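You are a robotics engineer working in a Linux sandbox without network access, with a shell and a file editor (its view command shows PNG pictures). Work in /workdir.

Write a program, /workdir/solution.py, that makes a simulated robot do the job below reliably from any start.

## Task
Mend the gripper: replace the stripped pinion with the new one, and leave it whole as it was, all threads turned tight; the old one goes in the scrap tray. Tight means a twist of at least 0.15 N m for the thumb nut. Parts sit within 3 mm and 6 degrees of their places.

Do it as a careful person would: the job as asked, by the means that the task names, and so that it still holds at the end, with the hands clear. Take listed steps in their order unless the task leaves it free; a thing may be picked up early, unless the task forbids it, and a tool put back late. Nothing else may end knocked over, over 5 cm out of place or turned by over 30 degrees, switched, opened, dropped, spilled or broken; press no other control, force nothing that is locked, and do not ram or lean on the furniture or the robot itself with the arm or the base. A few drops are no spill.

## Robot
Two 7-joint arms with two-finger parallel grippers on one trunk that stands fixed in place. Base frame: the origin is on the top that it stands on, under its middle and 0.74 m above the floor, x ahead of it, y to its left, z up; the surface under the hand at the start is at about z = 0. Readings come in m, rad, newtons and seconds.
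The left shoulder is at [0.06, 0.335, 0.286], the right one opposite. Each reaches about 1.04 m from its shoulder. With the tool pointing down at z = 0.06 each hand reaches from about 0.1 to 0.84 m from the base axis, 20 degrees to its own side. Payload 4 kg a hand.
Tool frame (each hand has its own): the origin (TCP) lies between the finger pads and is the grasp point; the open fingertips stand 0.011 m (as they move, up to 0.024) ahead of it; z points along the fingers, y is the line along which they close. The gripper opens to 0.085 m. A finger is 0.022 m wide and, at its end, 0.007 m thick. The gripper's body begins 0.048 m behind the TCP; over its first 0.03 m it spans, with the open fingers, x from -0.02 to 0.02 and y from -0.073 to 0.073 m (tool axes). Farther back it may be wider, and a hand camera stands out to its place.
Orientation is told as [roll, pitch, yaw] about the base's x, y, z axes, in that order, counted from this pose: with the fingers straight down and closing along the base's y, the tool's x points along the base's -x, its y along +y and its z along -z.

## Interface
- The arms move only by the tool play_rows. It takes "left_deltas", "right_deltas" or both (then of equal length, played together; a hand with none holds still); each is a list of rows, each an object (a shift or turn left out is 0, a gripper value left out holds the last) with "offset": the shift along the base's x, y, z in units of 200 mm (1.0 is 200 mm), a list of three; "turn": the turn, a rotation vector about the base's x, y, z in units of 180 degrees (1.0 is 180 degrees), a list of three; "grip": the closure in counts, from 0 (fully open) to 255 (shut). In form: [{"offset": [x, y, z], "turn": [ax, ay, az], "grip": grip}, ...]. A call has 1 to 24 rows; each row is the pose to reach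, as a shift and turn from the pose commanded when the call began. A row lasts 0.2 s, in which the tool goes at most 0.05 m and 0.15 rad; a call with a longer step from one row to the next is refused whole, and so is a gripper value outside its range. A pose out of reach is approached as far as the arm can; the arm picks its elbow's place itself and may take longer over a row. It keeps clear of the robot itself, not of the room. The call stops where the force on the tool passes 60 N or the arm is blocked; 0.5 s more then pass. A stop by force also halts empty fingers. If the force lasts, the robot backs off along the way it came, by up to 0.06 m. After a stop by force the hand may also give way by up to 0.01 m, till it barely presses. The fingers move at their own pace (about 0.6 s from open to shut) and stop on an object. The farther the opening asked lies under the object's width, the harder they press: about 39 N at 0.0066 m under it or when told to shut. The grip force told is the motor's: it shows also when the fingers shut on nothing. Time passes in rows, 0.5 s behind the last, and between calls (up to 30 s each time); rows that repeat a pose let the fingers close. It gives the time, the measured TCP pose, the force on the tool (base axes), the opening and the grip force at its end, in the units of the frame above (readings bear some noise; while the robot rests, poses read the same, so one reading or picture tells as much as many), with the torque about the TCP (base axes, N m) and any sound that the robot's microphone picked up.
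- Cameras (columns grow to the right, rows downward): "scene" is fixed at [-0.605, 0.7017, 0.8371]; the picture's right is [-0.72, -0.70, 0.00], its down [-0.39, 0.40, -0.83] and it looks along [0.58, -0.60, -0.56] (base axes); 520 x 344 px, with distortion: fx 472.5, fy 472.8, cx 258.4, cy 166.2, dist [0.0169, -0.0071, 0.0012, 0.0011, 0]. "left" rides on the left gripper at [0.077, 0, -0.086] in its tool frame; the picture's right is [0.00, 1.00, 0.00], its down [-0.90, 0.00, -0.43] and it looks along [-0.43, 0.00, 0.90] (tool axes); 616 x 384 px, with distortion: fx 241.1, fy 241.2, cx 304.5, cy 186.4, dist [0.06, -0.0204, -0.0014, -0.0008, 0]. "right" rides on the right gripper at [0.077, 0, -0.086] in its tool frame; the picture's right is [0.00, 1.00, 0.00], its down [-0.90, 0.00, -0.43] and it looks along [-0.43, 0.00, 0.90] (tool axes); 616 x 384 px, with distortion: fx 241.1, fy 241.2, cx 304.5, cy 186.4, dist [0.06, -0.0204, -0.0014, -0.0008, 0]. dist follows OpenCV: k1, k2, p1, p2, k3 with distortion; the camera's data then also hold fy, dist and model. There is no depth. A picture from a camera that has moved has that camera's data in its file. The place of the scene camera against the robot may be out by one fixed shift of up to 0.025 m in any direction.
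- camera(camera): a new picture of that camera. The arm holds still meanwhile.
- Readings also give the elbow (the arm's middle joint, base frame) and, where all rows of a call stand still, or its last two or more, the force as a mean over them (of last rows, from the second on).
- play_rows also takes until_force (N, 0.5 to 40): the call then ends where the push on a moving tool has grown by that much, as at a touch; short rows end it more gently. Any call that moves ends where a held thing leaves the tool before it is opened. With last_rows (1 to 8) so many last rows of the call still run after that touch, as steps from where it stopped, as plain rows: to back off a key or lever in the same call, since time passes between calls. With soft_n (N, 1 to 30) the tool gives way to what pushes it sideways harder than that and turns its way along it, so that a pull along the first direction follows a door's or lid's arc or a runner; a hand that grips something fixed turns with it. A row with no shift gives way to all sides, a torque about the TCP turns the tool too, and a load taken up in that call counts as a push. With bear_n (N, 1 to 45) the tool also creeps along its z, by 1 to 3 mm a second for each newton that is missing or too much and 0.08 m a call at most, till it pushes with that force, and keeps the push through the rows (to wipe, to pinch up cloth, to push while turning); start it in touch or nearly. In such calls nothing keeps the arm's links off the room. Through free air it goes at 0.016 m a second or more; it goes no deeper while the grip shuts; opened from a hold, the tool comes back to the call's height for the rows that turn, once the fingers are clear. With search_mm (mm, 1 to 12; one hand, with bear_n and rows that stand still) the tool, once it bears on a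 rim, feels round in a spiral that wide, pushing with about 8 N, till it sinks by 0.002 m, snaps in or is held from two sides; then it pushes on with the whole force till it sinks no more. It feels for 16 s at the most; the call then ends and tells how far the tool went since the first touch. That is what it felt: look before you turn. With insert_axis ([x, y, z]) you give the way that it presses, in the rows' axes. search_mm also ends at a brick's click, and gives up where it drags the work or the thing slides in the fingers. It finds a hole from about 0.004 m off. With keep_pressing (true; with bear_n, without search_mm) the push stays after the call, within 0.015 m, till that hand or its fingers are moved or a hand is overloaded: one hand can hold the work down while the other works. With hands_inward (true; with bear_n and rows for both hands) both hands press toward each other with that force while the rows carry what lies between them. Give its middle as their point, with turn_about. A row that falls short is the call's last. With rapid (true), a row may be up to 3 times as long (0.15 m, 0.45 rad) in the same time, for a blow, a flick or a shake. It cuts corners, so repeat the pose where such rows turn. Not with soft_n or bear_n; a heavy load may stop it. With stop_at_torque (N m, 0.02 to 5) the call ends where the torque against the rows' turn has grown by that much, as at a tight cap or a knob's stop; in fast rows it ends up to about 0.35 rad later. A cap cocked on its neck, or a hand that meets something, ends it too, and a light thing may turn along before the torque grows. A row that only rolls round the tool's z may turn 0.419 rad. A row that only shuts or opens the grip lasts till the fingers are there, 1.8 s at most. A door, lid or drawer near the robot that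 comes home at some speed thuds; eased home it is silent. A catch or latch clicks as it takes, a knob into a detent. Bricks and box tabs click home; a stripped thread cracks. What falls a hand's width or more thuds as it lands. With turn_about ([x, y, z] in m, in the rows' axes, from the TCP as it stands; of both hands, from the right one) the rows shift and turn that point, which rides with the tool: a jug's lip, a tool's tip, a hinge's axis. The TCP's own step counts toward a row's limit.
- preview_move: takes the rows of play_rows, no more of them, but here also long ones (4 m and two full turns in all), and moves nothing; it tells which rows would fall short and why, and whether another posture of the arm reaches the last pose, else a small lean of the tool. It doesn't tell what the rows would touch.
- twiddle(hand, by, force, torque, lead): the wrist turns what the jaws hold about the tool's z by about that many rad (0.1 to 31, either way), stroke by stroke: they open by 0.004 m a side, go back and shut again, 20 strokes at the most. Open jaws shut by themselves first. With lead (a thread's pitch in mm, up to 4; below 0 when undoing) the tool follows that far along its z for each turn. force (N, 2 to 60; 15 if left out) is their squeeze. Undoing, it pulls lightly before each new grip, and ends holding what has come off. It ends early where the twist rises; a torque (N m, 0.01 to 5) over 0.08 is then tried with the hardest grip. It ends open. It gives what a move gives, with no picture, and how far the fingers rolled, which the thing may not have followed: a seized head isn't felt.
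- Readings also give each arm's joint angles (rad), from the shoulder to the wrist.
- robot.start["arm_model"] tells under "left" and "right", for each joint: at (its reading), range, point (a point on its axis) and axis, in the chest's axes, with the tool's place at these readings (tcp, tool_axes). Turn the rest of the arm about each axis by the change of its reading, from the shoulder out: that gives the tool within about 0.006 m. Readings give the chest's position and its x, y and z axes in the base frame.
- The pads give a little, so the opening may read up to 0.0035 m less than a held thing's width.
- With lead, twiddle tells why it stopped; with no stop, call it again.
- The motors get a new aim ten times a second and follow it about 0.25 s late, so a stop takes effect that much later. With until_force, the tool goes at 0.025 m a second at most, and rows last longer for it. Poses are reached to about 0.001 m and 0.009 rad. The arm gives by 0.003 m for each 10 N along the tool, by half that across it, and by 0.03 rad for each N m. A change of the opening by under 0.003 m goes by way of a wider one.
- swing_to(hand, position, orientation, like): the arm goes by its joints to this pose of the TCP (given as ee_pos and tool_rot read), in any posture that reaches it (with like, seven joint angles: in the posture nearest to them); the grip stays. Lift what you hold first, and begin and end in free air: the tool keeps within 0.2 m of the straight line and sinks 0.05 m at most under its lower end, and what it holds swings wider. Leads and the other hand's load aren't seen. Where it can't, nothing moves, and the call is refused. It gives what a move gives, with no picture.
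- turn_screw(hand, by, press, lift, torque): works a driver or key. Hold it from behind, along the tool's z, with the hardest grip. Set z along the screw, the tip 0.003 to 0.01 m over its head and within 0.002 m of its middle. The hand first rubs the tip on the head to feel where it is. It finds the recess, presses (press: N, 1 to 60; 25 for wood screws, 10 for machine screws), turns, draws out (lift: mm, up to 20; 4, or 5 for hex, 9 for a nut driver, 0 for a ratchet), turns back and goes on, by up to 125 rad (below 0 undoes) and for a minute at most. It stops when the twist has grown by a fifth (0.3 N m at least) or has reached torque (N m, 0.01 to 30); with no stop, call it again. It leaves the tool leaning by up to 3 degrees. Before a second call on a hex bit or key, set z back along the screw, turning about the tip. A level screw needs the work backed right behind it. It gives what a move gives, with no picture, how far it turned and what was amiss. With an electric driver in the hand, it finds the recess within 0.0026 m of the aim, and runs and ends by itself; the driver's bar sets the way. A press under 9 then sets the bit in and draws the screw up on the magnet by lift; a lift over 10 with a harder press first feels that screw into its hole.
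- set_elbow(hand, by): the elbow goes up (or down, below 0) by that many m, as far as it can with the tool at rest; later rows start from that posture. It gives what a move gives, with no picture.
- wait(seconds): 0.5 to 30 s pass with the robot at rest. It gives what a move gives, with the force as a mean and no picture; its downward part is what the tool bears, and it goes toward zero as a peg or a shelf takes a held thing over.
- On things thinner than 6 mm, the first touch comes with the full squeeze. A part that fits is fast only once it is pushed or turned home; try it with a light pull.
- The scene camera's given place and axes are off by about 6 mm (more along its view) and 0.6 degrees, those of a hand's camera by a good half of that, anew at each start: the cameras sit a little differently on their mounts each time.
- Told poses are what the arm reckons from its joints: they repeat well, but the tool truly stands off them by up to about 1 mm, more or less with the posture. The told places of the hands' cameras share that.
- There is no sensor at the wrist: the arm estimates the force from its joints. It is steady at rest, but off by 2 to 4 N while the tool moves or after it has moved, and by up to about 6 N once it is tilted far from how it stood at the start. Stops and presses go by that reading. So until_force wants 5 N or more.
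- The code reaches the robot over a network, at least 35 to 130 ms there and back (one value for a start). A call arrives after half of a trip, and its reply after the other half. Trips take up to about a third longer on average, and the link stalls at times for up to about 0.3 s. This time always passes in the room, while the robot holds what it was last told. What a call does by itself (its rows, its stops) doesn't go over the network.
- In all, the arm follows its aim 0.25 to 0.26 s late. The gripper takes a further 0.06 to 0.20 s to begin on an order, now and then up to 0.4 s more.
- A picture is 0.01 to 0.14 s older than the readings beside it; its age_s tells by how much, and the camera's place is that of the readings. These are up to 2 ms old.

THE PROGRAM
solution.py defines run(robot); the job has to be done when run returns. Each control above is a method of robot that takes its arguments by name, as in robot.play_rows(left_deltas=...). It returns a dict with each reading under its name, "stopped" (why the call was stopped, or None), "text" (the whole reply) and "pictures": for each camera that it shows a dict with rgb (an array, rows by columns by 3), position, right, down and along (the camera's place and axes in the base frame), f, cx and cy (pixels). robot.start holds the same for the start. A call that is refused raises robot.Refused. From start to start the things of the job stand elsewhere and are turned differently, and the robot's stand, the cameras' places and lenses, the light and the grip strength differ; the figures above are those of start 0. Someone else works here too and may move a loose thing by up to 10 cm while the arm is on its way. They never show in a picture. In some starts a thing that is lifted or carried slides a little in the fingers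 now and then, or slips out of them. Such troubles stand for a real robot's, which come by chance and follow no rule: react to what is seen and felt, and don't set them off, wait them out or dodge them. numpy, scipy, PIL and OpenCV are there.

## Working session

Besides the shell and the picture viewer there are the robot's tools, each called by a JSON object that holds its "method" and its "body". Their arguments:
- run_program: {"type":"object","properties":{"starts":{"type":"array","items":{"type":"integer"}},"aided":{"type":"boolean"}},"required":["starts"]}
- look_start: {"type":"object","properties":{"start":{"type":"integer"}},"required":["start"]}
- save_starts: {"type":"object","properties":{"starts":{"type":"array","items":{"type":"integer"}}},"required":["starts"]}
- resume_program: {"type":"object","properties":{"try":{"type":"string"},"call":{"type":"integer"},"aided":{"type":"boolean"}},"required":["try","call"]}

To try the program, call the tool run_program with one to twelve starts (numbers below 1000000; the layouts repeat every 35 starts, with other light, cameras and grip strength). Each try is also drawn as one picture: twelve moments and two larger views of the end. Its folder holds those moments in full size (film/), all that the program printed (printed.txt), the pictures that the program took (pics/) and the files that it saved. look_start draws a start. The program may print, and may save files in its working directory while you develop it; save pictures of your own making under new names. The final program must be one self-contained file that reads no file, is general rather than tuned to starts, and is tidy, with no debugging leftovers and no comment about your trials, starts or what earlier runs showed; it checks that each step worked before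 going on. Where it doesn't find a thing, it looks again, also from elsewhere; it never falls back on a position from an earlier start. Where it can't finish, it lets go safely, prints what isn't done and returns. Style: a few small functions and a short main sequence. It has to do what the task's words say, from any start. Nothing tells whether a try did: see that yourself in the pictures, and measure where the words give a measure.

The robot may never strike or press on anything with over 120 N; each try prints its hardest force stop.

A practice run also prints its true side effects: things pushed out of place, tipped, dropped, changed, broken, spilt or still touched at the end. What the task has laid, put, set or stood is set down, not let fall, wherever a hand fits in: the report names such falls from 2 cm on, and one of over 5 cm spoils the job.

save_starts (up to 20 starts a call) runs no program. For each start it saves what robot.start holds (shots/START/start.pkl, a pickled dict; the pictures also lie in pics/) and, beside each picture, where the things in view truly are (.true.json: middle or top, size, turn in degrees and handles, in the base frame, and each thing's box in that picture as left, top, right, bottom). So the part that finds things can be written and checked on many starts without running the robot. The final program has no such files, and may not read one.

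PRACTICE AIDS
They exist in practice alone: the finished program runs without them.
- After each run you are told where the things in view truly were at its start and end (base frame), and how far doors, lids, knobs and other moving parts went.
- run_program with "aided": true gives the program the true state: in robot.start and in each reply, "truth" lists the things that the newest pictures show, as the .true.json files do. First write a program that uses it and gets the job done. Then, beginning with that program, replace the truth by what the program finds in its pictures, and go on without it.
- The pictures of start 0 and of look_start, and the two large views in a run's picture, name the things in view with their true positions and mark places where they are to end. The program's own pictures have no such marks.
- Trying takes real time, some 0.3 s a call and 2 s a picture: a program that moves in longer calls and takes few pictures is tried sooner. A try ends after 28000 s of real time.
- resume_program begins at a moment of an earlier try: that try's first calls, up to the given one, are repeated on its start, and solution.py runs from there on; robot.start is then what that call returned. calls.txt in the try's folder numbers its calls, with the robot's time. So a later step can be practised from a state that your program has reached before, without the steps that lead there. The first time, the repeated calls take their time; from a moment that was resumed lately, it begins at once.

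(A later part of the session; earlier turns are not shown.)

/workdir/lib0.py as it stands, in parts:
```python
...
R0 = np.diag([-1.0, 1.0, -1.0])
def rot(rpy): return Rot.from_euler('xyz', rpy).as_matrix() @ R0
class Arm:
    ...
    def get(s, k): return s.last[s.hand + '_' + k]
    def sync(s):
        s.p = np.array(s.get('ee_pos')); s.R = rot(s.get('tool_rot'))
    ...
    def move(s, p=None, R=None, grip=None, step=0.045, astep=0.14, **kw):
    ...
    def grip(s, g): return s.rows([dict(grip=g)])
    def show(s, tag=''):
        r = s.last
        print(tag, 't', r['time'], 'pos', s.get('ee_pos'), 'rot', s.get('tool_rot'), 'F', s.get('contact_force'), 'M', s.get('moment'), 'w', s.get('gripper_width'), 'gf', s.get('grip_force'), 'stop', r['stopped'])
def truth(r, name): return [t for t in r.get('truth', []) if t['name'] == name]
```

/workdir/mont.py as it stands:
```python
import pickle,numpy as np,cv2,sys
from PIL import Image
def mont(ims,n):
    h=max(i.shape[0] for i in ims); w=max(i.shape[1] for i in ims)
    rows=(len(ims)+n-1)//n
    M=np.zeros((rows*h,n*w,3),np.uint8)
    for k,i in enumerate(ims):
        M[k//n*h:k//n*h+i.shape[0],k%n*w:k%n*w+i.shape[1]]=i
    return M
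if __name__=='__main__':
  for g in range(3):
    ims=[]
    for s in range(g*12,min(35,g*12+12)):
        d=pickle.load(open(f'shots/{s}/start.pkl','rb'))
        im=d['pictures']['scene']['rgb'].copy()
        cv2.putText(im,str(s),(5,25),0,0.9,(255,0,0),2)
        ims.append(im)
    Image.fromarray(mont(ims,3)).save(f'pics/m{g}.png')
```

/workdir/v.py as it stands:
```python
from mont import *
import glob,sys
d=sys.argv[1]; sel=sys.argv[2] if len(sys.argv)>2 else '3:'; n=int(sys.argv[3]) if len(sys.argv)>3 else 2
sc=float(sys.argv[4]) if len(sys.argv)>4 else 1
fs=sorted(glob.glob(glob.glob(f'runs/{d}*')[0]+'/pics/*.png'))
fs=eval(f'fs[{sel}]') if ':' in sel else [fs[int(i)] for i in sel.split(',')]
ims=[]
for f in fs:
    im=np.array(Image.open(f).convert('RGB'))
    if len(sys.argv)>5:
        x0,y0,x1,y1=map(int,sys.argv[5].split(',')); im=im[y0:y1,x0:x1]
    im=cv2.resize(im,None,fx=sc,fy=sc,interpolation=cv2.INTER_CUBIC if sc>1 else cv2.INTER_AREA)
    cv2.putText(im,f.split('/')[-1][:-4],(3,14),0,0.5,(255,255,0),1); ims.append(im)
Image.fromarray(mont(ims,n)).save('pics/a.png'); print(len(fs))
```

View /workdir/pics/a.png

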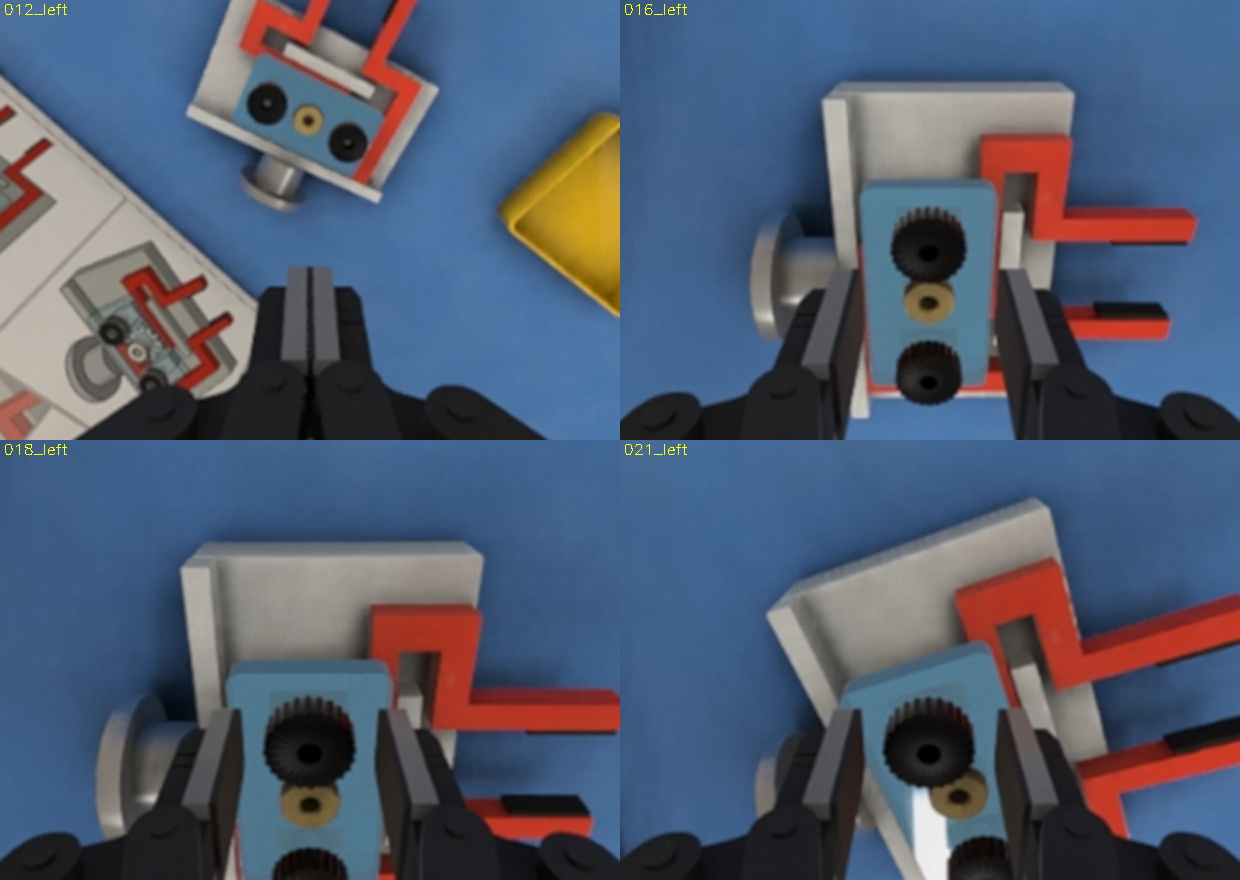

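```bash
cd /workdir; cat > e3.py <<'E'
def G(w): return int(round(255*(1-w/0.085)))
def extra(r):
    return {k: v for k, v in r.items() if not k.startswith(('left_', 'right_', 'chest')) and k not in ('text', 'truth', 'pictures')}
def run(robot):
    a = Arm(robot, 'left')
    for i in range(5):
        a.last = robot.twiddle(hand='left', by=-31, force=20, lead=-1.0); a.show(); print(extra(a.last))
        w = a.get('gripper_width')
        r = robot.camera(camera='left'); print([(t['centre'], t['yaw']) for t in truth(r, 'thumb nut')])
        if w < 0.028: break
    print(a.last['text'][-400:])
E
cat lib0.py e3.py > solution.py
```

```text
(no output)
```

{"method": "resume_program", "body": {"try": "runs/005_start3", "call": 16, "aided": true}}

```text
start 3: the program ran to its end; ended at 234 s after 6 calls; force stops 0; side effects: gr nut1 is still touched; picture: runs/006_start3/film.png
truly, at the start (base frame, m): gripper body middle [0.37, 0.338, 0.025], turned -116.0 degrees; short rack finger middle [0.306, 0.347, 0.025], turned -116.0 degrees; long rack finger middle [0.341, 0.374, 0.025], turned -116.0 degrees; new pinion middle [0.196, 0.199, 0.012], turned 78.0 degrees; window cover middle [0.364, 0.341, 0.036], turned -116.0 degrees; thumb nut middle [0.375, 0.365, 0.047], turned -116.0 degrees; thumb nut middle [0.352, 0.317, 0.047], turned -116.0 degrees; stripped pinion middle [0.364, 0.341, 0.032], turned -116.0 degrees; scrap tray top [0.445, 0.562, 0.004], turned -128.0 degrees; leaflet middle [0.529, 0.172, 0.133], turned -139.0 degrees; scrap tray middle [0.445, 0.562, 0.015], turned -128.0 degrees
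truly, at the end (base frame, m): gripper body middle [0.366, 0.338, 0.025], turned -117.0 degrees; short rack finger middle [0.304, 0.348, 0.025], turned -117.0 degrees; long rack finger middle [0.339, 0.374, 0.025], turned -117.0 degrees; new pinion middle [0.196, 0.199, 0.012], turned 78.0 degrees; window cover middle [0.361, 0.341, 0.036], turned -117.0 degrees; thumb nut middle [0.373, 0.365, 0.047], turned -117.0 degrees; thumb nut middle [0.348, 0.317, 0.058], turned 41.0 degrees; stripped pinion middle [0.361, 0.341, 0.032], turned -117.0 degrees; scrap tray top [0.445, 0.562, 0.004], turned -128.0 degrees; leaflet middle [0.529, 0.172, 0.133], turned -139.0 degrees; scrap tray middle [0.445, 0.562, 0.015], turned -128.0 degrees
 t 148.2 pos [0.3481, 0.3163, 0.0757] rot [0.0, 0.005, 0.761] F [0.2, -0.4, -0.2] M [0.16, 0.09, -0.02] w 0.0356 gf 0.0 stop None
{'stopped': None, 'time': 148.2, 'fingers rolled': -12.566, 'strokes': 5}
[([0.374, 0.365, 0.047], -117.0), ([0.349, 0.317, 0.051], -138.0)]
 t 215.3 pos [0.3477, 0.3173, 0.0783] rot [-0.004, -0.007, 0.755] F [1.3, -1.0, 1.8] M [0.27, 0.13, 0.07] w 0.0356 gf 0.0 stop None
{'stopped': None, 'time': 215.3, 'fingers rolled': -12.566, 'strokes': 5}
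[([0.373, 0.365, 0.047], -117.0), ([0.348, 0.317, 0.053], -139.0)]
 t 234.0 pos [0.3474, 0.3164, 0.0831] rot [-0.002, -0.007, 0.755] F [-1.3, 1.2, -0.5] M [-0.11, -0.2, 0.04] w 0.0239 gf 38.7 stop it has come off its thread and is still held
{'stopped': 'it has come off its thread and is still held', 'time': 234.0, 'fingers rolled': -3.142, 'strokes': 2}
[([0.373, 0.365, 0.047], -117.0), ([0.349, 0.317, 0.058], 41.0)]
.8, -0.3, -0.1]
right_moment: [0.05, -0.11, -0.02]
right_gripper_width: 0.0853
right_grip_force: 0.1
right_joint angles: [0.887, 0.463, 0.007, 1.328, -0.009, 1.349, 2.258]
right_elbow: [0.183, -0.1881, 0.662]
chest position: [-0.0002, -0.0, 0.2857]
chest axes: [[1.0, 0.0, 0.0], [0.0, 1.0, 0.0], [0.0, 0.0, 1.0]]
fingers rolled: -3.142
strokes: 2
stopped: it has come off its thread and is still held
```

```bash
cd /workdir; cat >> lib0.py <<'E'
def G(w): return int(np.clip(round(255*(1-w/0.085)), 0, 255))
Z = np.array([0, 0, 1.])
def extra(r):
    return {k: v for k, v in r.items() if not k.startswith(('left_', 'right_', 'chest')) and k not in ('text', 'truth', 'pictures')}
def frame(r):
    c = truth(r, 'stripped pinion')[0] if not truth(r, 'gripper body') else None
    b = truth(r, 'gripper body')[0]
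    yaw = np.radians(b['yaw'])
    u = np.array([np.cos(yaw), np.sin(yaw), 0]); v = np.array([-np.sin(yaw), np.cos(yaw), 0])
    return np.array([*b['centre'][:2], 0]) - 0.0067*v, u, v, yaw
def spin(a, by, dz=0.0, pre=None, post=None, **kw):
    n = int(np.ceil(abs(by) / 0.41))
    rows = [dict(grip=pre)] if pre is not None else []
    rows += [dict(turn=[0, 0, by * k / n / np.pi], offset=[0, 0, dz * k / n / 0.2]) for k in range(1, n + 1)]
    if post is not None: rows.append(dict(rows[-1], grip=post))
    r = a.rows(rows, **kw)
    a.R = Rot.from_rotvec([0, 0, by]).as_matrix() @ a.R; a.p = a.p + dz * Z
    if r['stopped']: a.sync()
    return r
def tr(r, *names): return [(t['name'][:5], t['centre'], t['yaw'], t['tilt']) for t in r['truth'] if t['name'] in names and 'centre' in t]
E
cat > e4.py <<'E'
def run(robot):
    o, u, v, yaw = frame(robot.start)
    a = Arm(robot, 'left')
    r = a.move(o + 0.25*Z, grip=G(0.034))
    for k, sgn in enumerate((1, -1)):
        r = robot.camera(camera='left')
        o, u, v, yaw = frame(r)
        n = min([np.array(t['centre']) for t in truth(r, 'thumb nut')], key=lambda c: np.linalg.norm(c - o - sgn*0.027*u)); n[2] = 0
        a.move(n + 0.11*Z, grip=G(0.034))
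        spin(a, a.get('joint angles')[6] - 2.8); a.show(); print(a.get('joint angles'))
        a.move(n + 0.070*Z, step=0.02)
        for i in range(6):
            try:
                spin(a, 5.6, 0.0009 if k == 0 else 0, pre=G(0.020), post=G(0.032))
            except robot.Refused as e:
                print('refused', e); spin(a, 5.6, 0, pre=G(0.020), post=G(0.032))
            a.show('turned'); print(a.get('joint angles'))
            spin(a, -5.6 if i < 5 else -2.8); a.move(n + (0.070 + 0.0009*(i+1))*Z)
            if i in (0, 5): print(tr(robot.camera(camera='left'), 'thumb nut', 'gripper body'))
        a.last = robot.twiddle(hand='left', by=-12, force=20, lead=-1.0); a.show(); print(extra(a.last)); a.sync()
        a.move(a.p + 0.025*Z); robot.camera(camera='left')
        park = o + sgn*0.11*u
        a.move(park + a.p[2]*Z); a.move(park + 0.04*Z); a.move(park + 0.025*Z, step=0.004, until_force=6); a.show('down')
        a.grip(G(0.04)); a.move(a.p + 0.09*Z)
        print(tr(robot.camera(camera='left'), 'thumb nut', 'gripper body'))
    a.move(o + 0.11*Z, grip=G(0.06))
    spin(a, (yaw - Rot.from_matrix(a.R @ R0).as_rotvec()[2] + np.pi/2) % np.pi - np.pi/2)
    r = robot.camera(camera='left'); print(tr(r, 'window cover')); a.show()
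E
cat lib0.py e4.py > solution.py
```

```text
(no output)
```

{"method": "run_program", "body": {"starts": [3], "aided": true}}

```text
start 3: the program ran to its end; ended at 216 s after 70 calls; force stops 0; side effects: none; picture: runs/007_start3/film.png
truly, at the start (base frame, m): gripper body middle [0.37, 0.338, 0.025], turned -116.0 degrees; short rack finger middle [0.306, 0.347, 0.025], turned -116.0 degrees; long rack finger middle [0.341, 0.374, 0.025], turned -116.0 degrees; new pinion middle [0.196, 0.199, 0.012], turned 78.0 degrees; window cover middle [0.364, 0.341, 0.036], turned -116.0 degrees; thumb nut middle [0.375, 0.365, 0.047], turned -116.0 degrees; thumb nut middle [0.352, 0.317, 0.047], turned -116.0 degrees; stripped pinion middle [0.364, 0.341, 0.032], turned -116.0 degrees; scrap tray top [0.445, 0.562, 0.004], turned -128.0 degrees; leaflet middle [0.529, 0.172, 0.133], turned -139.0 degrees; scrap tray middle [0.445, 0.562, 0.015], turned -128.0 degrees
truly, at the end (base frame, m): gripper body middle [0.367, 0.344, 0.025], turned -86.0 degrees; short rack finger middle [0.309, 0.321, 0.025], turned -86.0 degrees; long rack finger middle [0.325, 0.361, 0.025], turned -86.0 degrees; new pinion middle [0.196, 0.199, 0.012], turned 78.0 degrees; window cover middle [0.362, 0.344, 0.036], turned -86.0 degrees; thumb nut middle [0.371, 0.454, 0.007], turned -35.0 degrees; thumb nut middle [0.314, 0.24, 0.007], turned 0.0 degrees; stripped pinion middle [0.361, 0.344, 0.032], turned -86.0 degrees; scrap tray top [0.445, 0.562, 0.004], turned -128.0 degrees; leaflet middle [0.529, 0.172, 0.133], turned -139.0 degrees; scrap tray middle [0.445, 0.562, 0.015], turned -128.0 degrees
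 -97.0, 0), ('thumb', [0.314, 0.24, 0.007], 0.0, 0)]
 t 115.6 pos [0.3605, 0.3726, 0.111] rot [0.0, 0.007, 1.592] F [1.6, -0.7, 0.3] M [0.15, 0.17, 0.04] w 0.0336 gf 0.0 stop None
[-1.042, 0.824, -1.396, 2.218, 0.993, 1.028, 0.606]
turned t 122.1 pos [0.3601, 0.372, 0.0704] rot [-0.004, 0.005, 0.915] F [0.2, -1.2, 1.9] M [0.28, 0.05, 0.04] w 0.0316 gf 0.0 stop None
[0.71, 0.777, 1.292, 2.323, -1.049, 0.899, -2.749]
[('gripp', [0.364, 0.344, 0.025], -96.0, 0), ('thumb', [0.36, 0.371, 0.048], -147.0, 0), ('thumb', [0.314, 0.24, 0.007], 0.0, 0)]
turned t 133.1 pos [0.3596, 0.372, 0.0711] rot [-0.004, 0.004, 0.913] F [0.9, 0.0, 0.3] M [0.04, 0.09, 0.1] w 0.0321 gf 0.1 stop None
[0.712, 0.768, 1.286, 2.325, -1.044, 0.888, -2.756]
turned t 144.2 pos [0.3598, 0.3719, 0.0718] rot [-0.003, 0.001, 0.911] F [1.3, 0.2, -0.7] M [0.12, 0.24, -0.06] w 0.0316 gf 0.1 stop None
[0.717, 0.775, 1.299, 2.323, -1.045, 0.897, -2.751]
turned t 155.3 pos [0.3595, 0.3721, 0.0731] rot [-0.005, 0.003, 0.911] F [0.3, -0.7, 0.2] M [0.15, 0.04, 0.04] w 0.0321 gf 0.2 stop None
[0.716, 0.766, 1.295, 2.323, -1.037, 0.895, -2.756]
turned t 166.4 pos [0.3603, 0.372, 0.0741] rot [-0.003, 0.005, 0.916] F [-0.1, 0.8, 1.0] M [-0.02, -0.08, -0.02] w 0.0316 gf 0.1 stop None
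[0.717, 0.766, 1.299, 2.318, -1.03, 0.901, -2.768]
turned t 177.8 pos [0.3597, 0.3716, 0.0744] rot [-0.002, 0.001, 0.91] F [-0.7, 1.3, 0.5] M [-0.05, 0.03, 0.05] w 0.0321 gf 0.1 stop None
[0.728, 0.773, 1.312, 2.32, -1.033, 0.906, -2.758]
[('gripp', [0.367, 0.344, 0.025], -86.0, 0), ('thumb', [0.359, 0.37, 0.052], -6.0, 0), ('thumb', [0.314, 0.24, 0.007], 0.0, 0)]
 t 205.8 pos [0.3582, 0.371, 0.0814] rot [0.01, -0.003, 0.73] F [0.9, -2.6, -0.6] M [0.49, 0.0, 0.02] w 0.0232 gf 39.1 stop it has come off its thread and is still held
{'stopped': 'it has come off its thread and is still held', 'time': 205.8, 'fingers rolled': -5.76, 'strokes': 3}
down t 210.4 pos [0.3702, 0.4539, 0.0307] rot [0.01, -0.003, 0.731] F [-0.1, -0.1, 1.4] M [0.17, 0.01, 0.14] w 0.0232 gf 39.0 stop stopped in row 4 (left hand): the force on the tool changed by as much as was asked; the commanded pose now lies on the row's line, as far along as the tool got
[('gripp', [0.367, 0.344, 0.025], -86.0, 0), ('thumb', [0.371, 0.454, 0.007], -35.0, 0), ('thumb', [0.314, 0.24, 0.007], 0.0, 0)]
[('windo', [0.362, 0.344, 0.036], -86.0, 0)]
 t 215.3 pos [0.3569, 0.3445, 0.1101] rot [0.012, -0.003, 1.182] F [1.1, -1.3, 1.3] M [0.2, 0.08, 0.14] w 0.0603 gf 0.2 stop None
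```

```bash
cd /workdir; head -22 runs/007_start3/printed.txt | cut -c1-220; sed -n '4,9p;56,70p' runs/007_start3/calls.txt | tr '\n' ';'; python3 v.py 007 6,7,11,12 2 2 150,60,460,280
```

```text
 t 9.9 pos [0.352, 0.3165, 0.1103] rot [-0.007, -0.002, 0.572] F [-0.3, -0.7, -0.2] M [0.2, -0.07, 0.0] w 0.0344 gf 0.1 stop None
[-0.878, 0.867, -1.468, 2.257, 1.038, 1.075, 1.363]
turned t 16.4 pos [0.3518, 0.3169, 0.0706] rot [-0.007, 0.0, -0.105] F [1.0, 1.9, 0.5] M [-0.19, 0.21, -0.03] w 0.0321 gf 0.0 stop None
[0.616, 0.503, 0.777, 2.347, -0.731, 0.543, -2.286]
[('gripp', [0.369, 0.338, 0.025], -116.0, 0), ('thumb', [0.375, 0.365, 0.047], -116.0, 0), ('thumb', [0.351, 0.316, 0.048], -164.0, 0)]
turned t 27.8 pos [0.3515, 0.3167, 0.0722] rot [-0.005, 0.0, -0.106] F [1.5, -0.6, -1.5] M [0.2, 0.22, 0.05] w 0.0316 gf 0.0 stop None
[0.604, 0.49, 0.752, 2.346, -0.696, 0.532, -2.325]
turned t 38.7 pos [0.3521, 0.317, 0.0725] rot [-0.004, -0.003, -0.107] F [0.1, 1.7, 0.7] M [-0.2, 0.05, 0.07] w 0.0321 gf 0.1 stop None
[0.733, 0.552, 0.949, 2.353, -0.84, 0.614, -2.159]
turned t 50.0 pos [0.3514, 0.317, 0.0733] rot [-0.003, -0.002, -0.11] F [1.9, 0.9, 0.1] M [-0.09, 0.29, 0.08] w 0.0316 gf 0.1 stop None
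[0.681, 0.518, 0.867, 2.351, -0.775, 0.578, -2.229]
turned t 60.9 pos [0.3518, 0.3174, 0.0745] rot [-0.002, 0.0, -0.108] F [0.0, -1.5, 0.3] M [0.25, 0.07, 0.0] w 0.0321 gf 0.0 stop None
[0.836, 0.628, 1.127, 2.351, -0.93, 0.726, -2.042]
turned t 71.9 pos [0.3519, 0.3167, 0.0755] rot [-0.005, 0.001, -0.11] F [1.7, -1.9, 0.2] M [0.26, 0.22, 0.0] w 0.0316 gf 0.0 stop None
[0.773, 0.571, 1.014, 2.346, -0.853, 0.66, -2.133]
[('gripp', [0.363, 0.34, 0.025], -108.0, 0), ('thumb', [0.365, 0.368, 0.047], -108.0, 0), ('thumb', [0.349, 0.317, 0.052], -27.0, 0)]
 t 101.5 pos [0.3543, 0.3202, 0.0808] rot [-0.002, 0.004, 0.759] F [1.8, 0.0, -0.6] M [0.05, 0.24, -0.05] w 0.0232 gf 38.9 stop it has come off its thread and is still held
{'stopped': 'it has come off its thread and is still held', 'time': 101.5, 'fingers rolled': -6.807, 'strokes': 3}
down t 106.2 pos [0.3161, 0.2419, 0.0303] rot [-0.003, 0.002, 0.759] F [1.4, 0.4, 2.2] M [-0.02, 0.13, 0.06] w 0.0232 gf 39.3 stop stopped in row 4 (left hand): the force on the tool changed by as much as was asked; the 
[('gripp', [0.363, 0.344, 0.025], -97.0, 0), ('thumb', [0.36, 0.372, 0.047], -97.0, 0), ('thumb', [0.314, 0.24, 0.007], 0.0, 0)]
 t 115.6 pos [0.3605, 0.3726, 0.111] rot [0.0, 0.007, 1.592] F [1.6, -0.7, 0.3] M [0.15, 0.17, 0.04] w 0.0336 gf 0.0 stop None
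[-1.042, 0.824, -1.396, 2.218, 0.993, 1.028, 0.606]
4 9.9 s play_rows;5 11.0 s play_rows;6 16.4 s play_rows;7 21.0 s play_rows;8 21.9 s play_rows;9 22.1 s camera;56 180.3 s play_rows;57 181.1 s play_rows;58 181.3 s camera;59 205.8 s twiddle;60 206.7 s play_rows;61 206.8 s camera;62 207.9 s play_rows;63 208.9 s play_rows;64 210.4 s play_rows;65 211.5 s play_rows;66 212.6 s play_rows;67 212.7 s camera;68 213.9 s play_rows;69 215.3 s play_rows;70 215.5 s camera;4
```

View /workdir/pics/a.png

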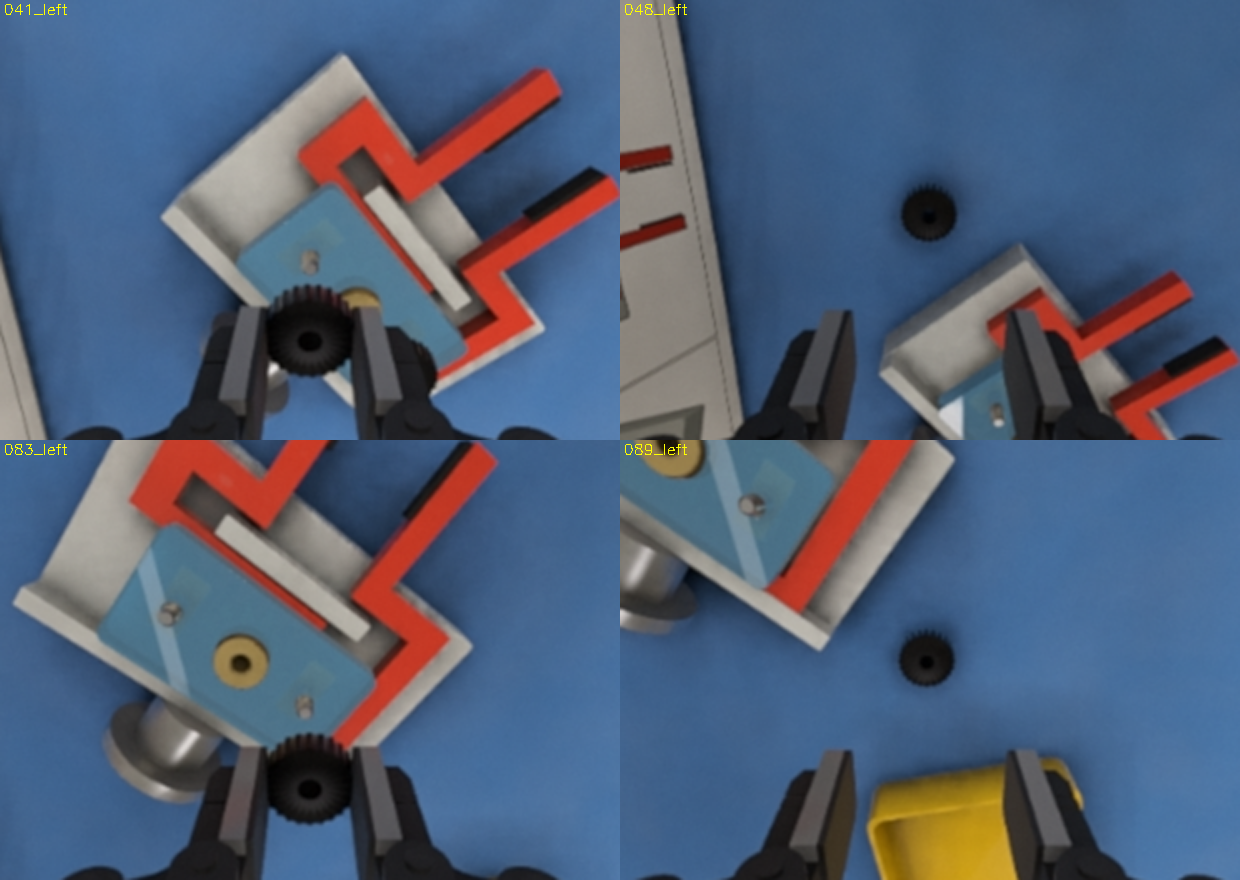

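```bash
cd /workdir; cat > e5.py <<'E'
def yawof(R): 
    M = R @ R0
    return np.arctan2(M[1,0], M[0,0])
def look(robot, a, target, psi, d=0.13, tilt=0.44):
    R = rot([0, tilt, psi]); ax = R @ np.array([-0.43, 0, 0.903])
    a.move(target - d*ax - R @ np.array([0.077, 0, -0.086]), R)
    return robot.camera(camera=a.hand)
def run(robot):
    o, u, v, yaw = frame(robot.start)
    o = np.array([0.3615, 0.344, 0])
    a = Arm(robot, 'left')
    psi = yaw + np.pi/2
    R = rot([0, 0, yaw + np.pi])
    for w in (0.016, 0.046):
        a.move(o - 0.1*u + 0.06*v + 0.1*Z, R, grip=G(w)); a.move(a.p - 0.07*Z); a.move(a.p - 0.015*Z, step=0.002, until_force=5); a.show('table'); a.move(a.p + 0.08*Z)
    a.move(o + 0.1*Z, R, grip=G(0.058))
    r = robot.camera(camera='left')
    a.move(o + 0.055*Z, step=0.01, until_force=8); a.show()
    r = robot.camera(camera='left')
    a.grip(G(0.040)); a.show()
    a.move(o + 0.075*Z, step=0.003); a.show()
    a.move(o + 0.09*Z); r = robot.camera(camera='left'); print(tr(r, 'window cover', 'gripper body'))
    park = o + 0.10*v
    a.move(park + 0.09*Z); a.move(park + 0.035*Z); a.move(park + 0.018*Z, step=0.003, until_force=6); a.show('down')
    a.grip(G(0.058)); a.move(a.p + 0.08*Z); r = robot.camera(camera='left'); print(tr(r, 'window cover', 'gripper body', 'stripped pinion'))
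    a.grip(0)
    look(robot, a, o + 0.03*Z, psi, 0.14); a.show()
    a.move(o + 0.075*Z, rot([0,0,psi])); robot.camera(camera='left'); a.show()
    a.move(o + 0.075*Z, R, grip=G(0.03)); robot.camera(camera='left')
    a.move(o + 0.058*Z, step=0.005, until_force=8); a.show(); robot.camera(camera='left')
    a.grip(G(0.010)); a.show()
    a.move(o + 0.085*Z, step=0.003); a.show()
    a.move(o + 0.1*Z); r = robot.camera(camera='left'); print(tr(r, 'short rack finger', 'long rack finger', 'gripper body', 'stripped pinion'))
    t = np.array(truth(robot.start, 'scrap tray')[0]['top']) if truth(robot.start, 'scrap tray') else np.array([0.445, 0.562, 0.004])
    a.move(t + 0.1*Z); a.move(t + 0.05*Z); robot.camera(camera='left'); a.move(t + 0.03*Z, step=0.003, until_force=6); a.show('down')
    a.grip(G(0.03)); a.move(a.p + 0.08*Z); robot.camera(camera='left')
    a.move(o + 0.12*Z, grip=0)
    look(robot, a, o + 0.03*Z, psi, 0.14); a.show()
    a.move(o + 0.075*Z, rot([0,0,psi])); robot.camera(camera='left'); a.show()
    a.move(o + 0.075*Z, R); r = robot.camera(camera='left')
    print(tr(r, 'short rack finger', 'long rack finger', 'gripper body', 'stripped pinion'))
    n = np.array([0.196, 0.199, 0.0])
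    a.move(n + 0.12*Z, rot([0,0,0]))
    look(robot, a, n + 0.01*Z, 0, 0.14); a.show()
    a.move(n + 0.06*Z, rot([0,0,0])); r = robot.camera(camera='left'); print(tr(r, 'new pinion'))
E
cat lib0.py e5.py > solution.py
```

```text
(no output)
```

{"method": "resume_program", "body": {"try": "runs/007_start3", "call": 70, "aided": true}}

```text
start 3: the program ran to its end; ended at 277 s after 54 calls; force stops 0; side effects: none; picture: runs/008_start3/film.png
truly, at the start (base frame, m): gripper body middle [0.37, 0.338, 0.025], turned -116.0 degrees; short rack finger middle [0.306, 0.347, 0.025], turned -116.0 degrees; long rack finger middle [0.341, 0.374, 0.025], turned -116.0 degrees; new pinion middle [0.196, 0.199, 0.012], turned 78.0 degrees; window cover middle [0.364, 0.341, 0.036], turned -116.0 degrees; thumb nut middle [0.375, 0.365, 0.047], turned -116.0 degrees; thumb nut middle [0.352, 0.317, 0.047], turned -116.0 degrees; stripped pinion middle [0.364, 0.341, 0.032], turned -116.0 degrees; scrap tray top [0.445, 0.562, 0.004], turned -128.0 degrees; leaflet middle [0.529, 0.172, 0.133], turned -139.0 degrees; scrap tray middle [0.445, 0.562, 0.015], turned -128.0 degrees
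truly, at the end (base frame, m): gripper body middle [0.368, 0.344, 0.025], turned -86.0 degrees; short rack finger middle [0.309, 0.321, 0.025], turned -85.0 degrees; long rack finger middle [0.325, 0.361, 0.025], turned -86.0 degrees; new pinion middle [0.196, 0.199, 0.012], turned 78.0 degrees; window cover middle [0.362, 0.344, 0.036], turned -86.0 degrees; thumb nut middle [0.371, 0.454, 0.007], turned -35.0 degrees; thumb nut middle [0.314, 0.24, 0.007], turned 0.0 degrees; stripped pinion middle [0.361, 0.344, 0.032], turned -86.0 degrees; scrap tray top [0.445, 0.562, 0.004], turned -128.0 degrees; leaflet middle [0.529, 0.172, 0.133], turned -139.0 degrees; scrap tray middle [0.445, 0.562, 0.015], turned -128.0 degrees
 0.03] w 0.016 gf 0.0 stop None
table t 225.3 pos [0.3577, 0.3465, 0.1015] rot [0.012, -0.004, 1.188] F [0.5, -0.3, 0.4] M [0.19, 0.05, 0.1] w 0.0461 gf 0.1 stop None
 t 229.2 pos [0.3575, 0.3463, 0.0988] rot [0.011, -0.002, 1.188] F [-0.8, 2.2, 0.4] M [-0.22, -0.14, 0.09] w 0.058 gf 0.1 stop None
 t 230.9 pos [0.3576, 0.3463, 0.0988] rot [0.011, -0.002, 1.188] F [-0.7, 2.6, 0.4] M [-0.27, -0.11, 0.11] w 0.04 gf 0.0 stop None
 t 232.9 pos [0.3574, 0.3468, 0.1168] rot [0.011, -0.002, 1.187] F [-1.2, -1.0, -0.4] M [0.29, -0.15, 0.0] w 0.04 gf 0.1 stop None
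[('gripp', [0.367, 0.344, 0.025], -86.0, 0), ('windo', [0.362, 0.344, 0.036], -86.0, 0)]
down t 237.3 pos [0.3577, 0.3471, 0.0904] rot [0.011, -0.002, 1.188] F [0.7, -0.9, 1.4] M [0.17, 0.1, 0.09] w 0.04 gf 0.0 stop None
[('gripp', [0.367, 0.344, 0.025], -86.0, 0), ('windo', [0.362, 0.344, 0.036], -86.0, 0), ('strip', [0.361, 0.344, 0.032], -86.0, 0)]
 t 243.6 pos [0.29, 0.3424, 0.0789] rot [-0.194, 0.389, -0.422] F [0.6, 0.0, -0.3] M [0.21, 0.12, 0.1] w 0.0848 gf 0.1 stop None
 t 245.2 pos [0.2626, 0.3403, 0.0917] rot [-0.024, 0.067, -0.377] F [0.6, -0.3, -0.6] M [0.14, 0.03, -0.02] w 0.0848 gf 0.0 stop None
 t 249.0 pos [0.2644, 0.3407, 0.0886] rot [-0.021, 0.066, 0.466] F [0.1, 0.2, -1.3] M [-0.03, -0.07, 0.04] w 0.0295 gf 0.1 stop None
 t 250.6 pos [0.2645, 0.3407, 0.0887] rot [-0.023, 0.065, 0.466] F [-0.1, -0.2, -1.7] M [0.01, -0.1, 0.03] w 0.0097 gf 0.1 stop None
 t 253.1 pos [0.2651, 0.3405, 0.1161] rot [-0.023, 0.065, 0.466] F [0.4, -1.0, 0.8] M [0.21, 0.04, -0.1] w 0.0097 gf 0.0 stop None
[('gripp', [0.367, 0.344, 0.025], -86.0, 0), ('short', [0.309, 0.321, 0.025], -86.0, 0), ('long ', [0.325, 0.361, 0.025], -86.0, 0), ('strip', [0.361, 0.344, 0.032], -86.0, 0)]
down t 259.6 pos [0.3486, 0.5584, 0.0645] rot [-0.023, 0.065, 0.466] F [0.3, 0.3, 0.3] M [0.1, -0.06, 0.06] w 0.0097 gf 0.0 stop None
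 t 267.3 pos [0.2975, 0.3426, 0.09] rot [-0.44, 0.229, -1.166] F [0.8, -1.0, 1.8] M [0.16, -0.05, 0.09] w 0.0853 gf 0.1 stop None
 t 269.0 pos [0.2644, 0.3404, 0.1056] rot [-0.024, 0.065, -1.1] F [-0.5, 1.4, 1.0] M [-0.01, -0.13, 0.07] w 0.0853 gf 0.0 stop None
[('gripp', [0.367, 0.344, 0.025], -86.0, 0), ('short', [0.309, 0.321, 0.025], -86.0, 0), ('long ', [0.325, 0.361, 0.025], -86.0, 0), ('strip', [0.361, 0.344, 0.032], -86.0, 0)]
 t 275.0 pos [0.2858, 0.3311, 0.0292] rot [0.148, 0.48, 0.417] F [-3.6, -2.1, 6.3] M [0.02, -0.07, -0.1] w 0.0853 gf 0.8 stop None
[('new p', [0.196, 0.199, 0.012], 78.0, 0)]
```

```bash
cd /workdir; python3 v.py 008 3: 4 1.25 150,40,460,290
```

```text
14
```

View /workdir/pics/a.png

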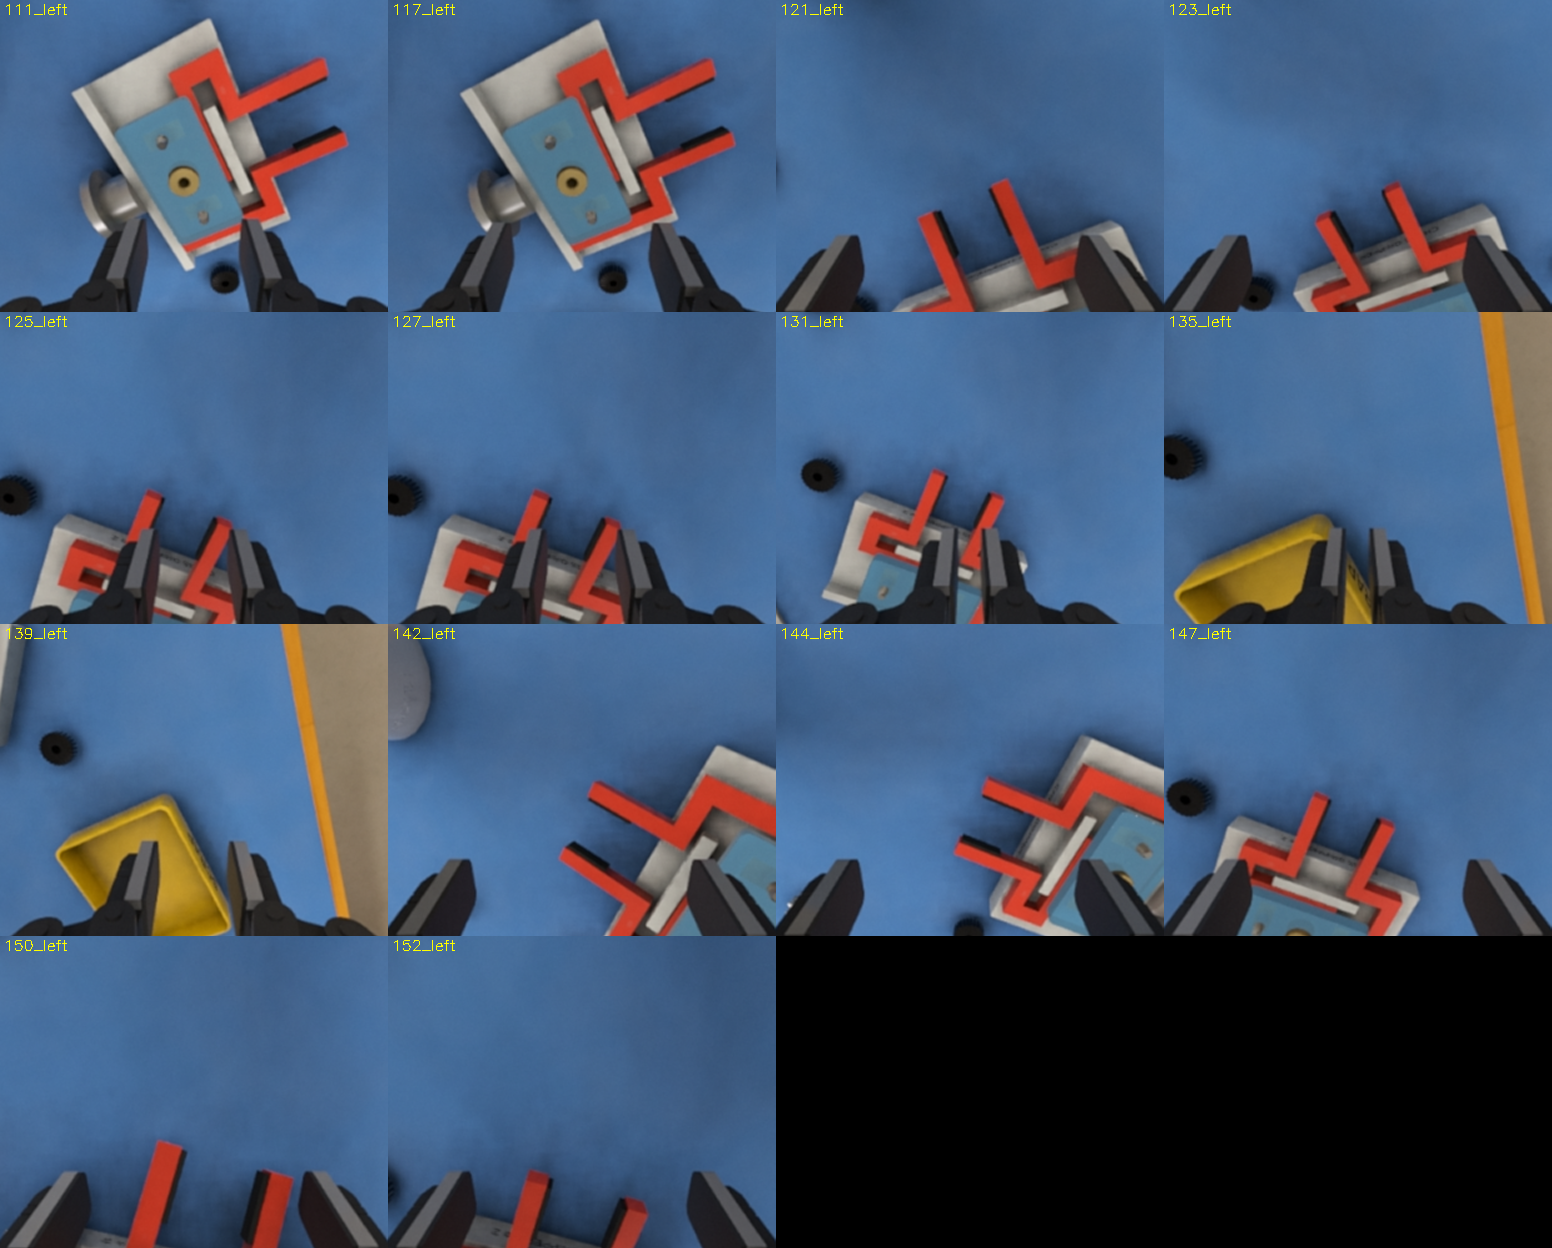

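```bash
cd /workdir; cat > e6.py <<'E'
def run(robot):
    o, u, v, yaw = frame(robot.start)
    a = Arm(robot, 'left')
    print(a.get('joint angles'), [ (k, v) for k, v in robot.start.items() if 'allow' in k])
    r = robot.preview_move(left_deltas=[dict(offset=[0,0,0], turn=[0,0,0.15])]); print({k: v for k, v in r.items() if k != 'truth'})
    r = robot.preview_move(left_deltas=[dict(offset=[0,0,0], turn=[0,0,-0.15])]); print({k: v for k, v in r.items() if k != 'truth'})
    r = robot.preview_move(left_deltas=[dict(offset=[-1,0,0]), dict(offset=[-1.8,-1.7,0])]); print({k: v for k, v in r.items() if k != 'truth'})
    r = a.move(a.p + 0.01*Z, Rot.from_rotvec([0,0,0.5]).as_matrix() @ a.R); print(extra(r)); a.show(); print(r['text'][-700:])
    a.sync()
    r = robot.swing_to(hand='left', position=[0.36, 0.34, 0.15], orientation=[0, 0, 1.64]); a.last = r; print(extra(r)); a.show(); print(a.get('joint angles'))
    r = robot.swing_to(hand='left', position=[0.36, 0.34, 0.15], orientation=[0, 0, 1.64], like=[0,0.3,0,2.3,0,0.5,1.5]); a.last = r; print(extra(r)); a.show(); print(a.get('joint angles'))
    r = robot.swing_to(hand='left', position=[0.36, 0.34, 0.15], orientation=[0, 0, -1.64], like=[0,0.3,0,2.3,0,0.5,-1.5]); a.last = r; print(extra(r)); a.show(); print(a.get('joint angles'))
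    r = robot.set_elbow(hand='left', by=-0.1); a.last = r; print(extra(r)); a.show(); print(a.get('joint angles'))
E
cat lib0.py e6.py > solution.py
```

```text
(no output)
```

{"method": "resume_program", "body": {"try": "runs/007_start3", "call": 70, "aided": true}}

```text
start 3: the program ran to its end; ended at 249 s after 8 calls; force stops 0; side effects: none; picture: runs/009_start3/film.png
truly, at the start (base frame, m): gripper body middle [0.37, 0.338, 0.025], turned -116.0 degrees; short rack finger middle [0.306, 0.347, 0.025], turned -116.0 degrees; long rack finger middle [0.341, 0.374, 0.025], turned -116.0 degrees; new pinion middle [0.196, 0.199, 0.012], turned 78.0 degrees; window cover middle [0.364, 0.341, 0.036], turned -116.0 degrees; thumb nut middle [0.375, 0.365, 0.047], turned -116.0 degrees; thumb nut middle [0.352, 0.317, 0.047], turned -116.0 degrees; stripped pinion middle [0.364, 0.341, 0.032], turned -116.0 degrees; scrap tray top [0.445, 0.562, 0.004], turned -128.0 degrees; leaflet middle [0.529, 0.172, 0.133], turned -139.0 degrees; scrap tray middle [0.445, 0.562, 0.015], turned -128.0 degrees
truly, at the end (base frame, m): gripper body middle [0.367, 0.344, 0.025], turned -86.0 degrees; short rack finger middle [0.309, 0.321, 0.025], turned -86.0 degrees; long rack finger middle [0.325, 0.361, 0.025], turned -86.0 degrees; new pinion middle [0.196, 0.199, 0.012], turned 78.0 degrees; window cover middle [0.362, 0.344, 0.036], turned -86.0 degrees; thumb nut middle [0.371, 0.454, 0.007], turned -35.0 degrees; thumb nut middle [0.314, 0.24, 0.007], turned 0.0 degrees; stripped pinion middle [0.361, 0.344, 0.032], turned -86.0 degrees; scrap tray top [0.445, 0.562, 0.004], turned -128.0 degrees; leaflet middle [0.529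, 0.172, 0.133], turned -139.0 degrees; scrap tray middle [0.445, 0.562, 0.015], turned -128.0 degrees
0 m and 0.454 rad; another posture of the arm reaches the last pose)', 'pictures': {}}
{'stopped': None, 'text': 'every row is in reach', 'every row is in reach': '', 'pictures': {}}
{'stopped': None, 'text': 'left hand would fall short: row 1, 2 (row 1: joint 4 at its end (1 is at the shoulder); short by 0.115 m and 0.0 rad; no clear posture reaches the last pose from here)', 'left hand would fall short': 'row 1, 2 (row 1: joint 4 at its end (1 is at the shoulder); short by 0.115 m and 0.0 rad; no clear posture reaches the last pose from here)', 'pictures': {}}
{'stopped': None, 'time': 216.7, 'left hand out of reach, approached as far as the arm can': 'row 1 (row 1: the arm would meet the other arm; short by 0.002 m and 0.122 rad)', "left joints allow a turn about the tool's z of": [6.283, 0.0]}
 t 216.7 pos [0.3569, 0.3445, 0.1099] rot [0.01, -0.003, 1.19] F [-0.6, -1.0, 0.3] M [0.12, -0.17, 0.1] w 0.0603 gf 0.1 stop None
s: [0.939, 0.918, 1.646, 2.288, -1.0, 1.204, -3.065]
left_elbow: [0.27, 0.0639, 0.5359]
left hand out of reach, approached as far as the arm can: row 1 (row 1: the arm would meet the other arm; short by 0.002 m and 0.122 rad)
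right_ee_pos: [0.3721, 0.054, 0.2839]
right_tool_rot: [0.003, 0.004, -0.004]
right_contact_force: [-0.5, -0.8, 0.8]
right_moment: [0.01, -0.12, -0.1]
right_gripper_width: 0.0853
right_grip_force: 0.1
right_joint angles: [0.887, 0.463, 0.007, 1.328, -0.007, 1.349, 2.258]
right_elbow: [0.1831, -0.1878, 0.6622]
left joints allow a turn about the tool's z of: [6.283, 0.0]
chest position: [-0.0002, -0.0, 0.2857]
chest axes: [[1.0, 0.0, 0.0], [0.0, 1.0, 0.0], [0.0, 0.0, 1.0]]
{'stopped': None, 'time': 229.0}
 t 229.0 pos [0.3597, 0.3397, 0.1502] rot [0.002, 0.0, 1.642] F [-1.2, 0.9, 0.4] M [-0.04, -0.17, 0.08] w 0.0603 gf 0.0 stop None
[2.117, -0.461, 1.908, 2.227, 0.592, 0.846, 0.908]
{'stopped': None, 'time': 235.4}
 t 235.4 pos [0.36, 0.3396, 0.1496] rot [-0.002, -0.003, 1.637] F [-0.2, -0.6, 0.3] M [0.16, -0.08, 0.14] w 0.0603 gf 0.1 stop None
[-0.099, 0.227, -0.08, 2.199, 0.033, 0.716, 1.501]
{'stopped': None, 'time': 244.8}
 t 244.8 pos [0.3601, 0.34, 0.1497] rot [0.002, -0.002, -1.639] F [-1.0, -0.2, 0.6] M [0.13, -0.14, 0.06] w 0.0603 gf 0.1 stop None
[0.031, 0.222, 0.084, 2.203, -0.031, 0.716, -1.428]
{'stopped': None, 'time': 248.7}
 t 248.7 pos [0.36, 0.3403, 0.1503] rot [0.005, 0.0, -1.639] F [0.2, 0.5, -0.4] M [-0.1, -0.03, 0.03] w 0.0603 gf 0.0 stop None
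[1.021, 0.714, 1.634, 2.234, -0.815, 1.122, -0.442]
```

```bash
cd /workdir; cat runs/009*/printed.txt | head -c 3500
```

```text
[0.939, 0.909, 1.637, 2.288, -0.995, 1.192, -3.067] []
{'stopped': None, 'text': 'left hand would fall short: row 1 (row 1: the arm would meet the other arm; short by 0.0 m and 0.454 rad; another posture of the arm reaches the last pose)', 'left hand would fall short': 'row 1 (row 1: the arm would meet the other arm; short by 0.0 m and 0.454 rad; another posture of the arm reaches the last pose)', 'pictures': {}}
{'stopped': None, 'text': 'every row is in reach', 'every row is in reach': '', 'pictures': {}}
{'stopped': None, 'text': 'left hand would fall short: row 1, 2 (row 1: joint 4 at its end (1 is at the shoulder); short by 0.115 m and 0.0 rad; no clear posture reaches the last pose from here)', 'left hand would fall short': 'row 1, 2 (row 1: joint 4 at its end (1 is at the shoulder); short by 0.115 m and 0.0 rad; no clear posture reaches the last pose from here)', 'pictures': {}}
{'stopped': None, 'time': 216.7, 'left hand out of reach, approached as far as the arm can': 'row 1 (row 1: the arm would meet the other arm; short by 0.002 m and 0.122 rad)', "left joints allow a turn about the tool's z of": [6.283, 0.0]}
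 t 216.7 pos [0.3569, 0.3445, 0.1099] rot [0.01, -0.003, 1.19] F [-0.6, -1.0, 0.3] M [0.12, -0.17, 0.1] w 0.0603 gf 0.1 stop None
s: [0.939, 0.918, 1.646, 2.288, -1.0, 1.204, -3.065]
left_elbow: [0.27, 0.0639, 0.5359]
left hand out of reach, approached as far as the arm can: row 1 (row 1: the arm would meet the other arm; short by 0.002 m and 0.122 rad)
right_ee_pos: [0.3721, 0.054, 0.2839]
right_tool_rot: [0.003, 0.004, -0.004]
right_contact_force: [-0.5, -0.8, 0.8]
right_moment: [0.01, -0.12, -0.1]
right_gripper_width: 0.0853
right_grip_force: 0.1
right_joint angles: [0.887, 0.463, 0.007, 1.328, -0.007, 1.349, 2.258]
right_elbow: [0.1831, -0.1878, 0.6622]
left joints allow a turn about the tool's z of: [6.283, 0.0]
chest position: [-0.0002, -0.0, 0.2857]
chest axes: [[1.0, 0.0, 0.0], [0.0, 1.0, 0.0], [0.0, 0.0, 1.0]]
{'stopped': None, 'time': 229.0}
 t 229.0 pos [0.3597, 0.3397, 0.1502] rot [0.002, 0.0, 1.642] F [-1.2, 0.9, 0.4] M [-0.04, -0.17, 0.08] w 0.0603 gf 0.0 stop None
[2.117, -0.461, 1.908, 2.227, 0.592, 0.846, 0.908]
{'stopped': None, 'time': 235.4}
 t 235.4 pos [0.36, 0.3396, 0.1496] rot [-0.002, -0.003, 1.637] F [-0.2, -0.6, 0.3] M [0.16, -0.08, 0.14] w 0.0603 gf 0.1 stop None
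[-0.099, 0.227, -0.08, 2.199, 0.033, 0.716, 1.501]
{'stopped': None, 'time': 244.8}
 t 244.8 pos [0.3601, 0.34, 0.1497] rot [0.002, -0.002, -1.639] F [-1.0, -0.2, 0.6] M [0.13, -0.14, 0.06] w 0.0603 gf 0.1 stop None
[0.031, 0.222, 0.084, 2.203, -0.031, 0.716, -1.428]
{'stopped': None, 'time': 248.7}
 t 248.7 pos [0.36, 0.3403, 0.1503] rot [0.005, 0.0, -1.639] F [0.2, 0.5, -0.4] M [-0.1, -0.03, 0.03] w 0.0603 gf 0.0 stop None
[1.021, 0.714, 1.634, 2.234, -0.815, 1.122, -0.442]
```

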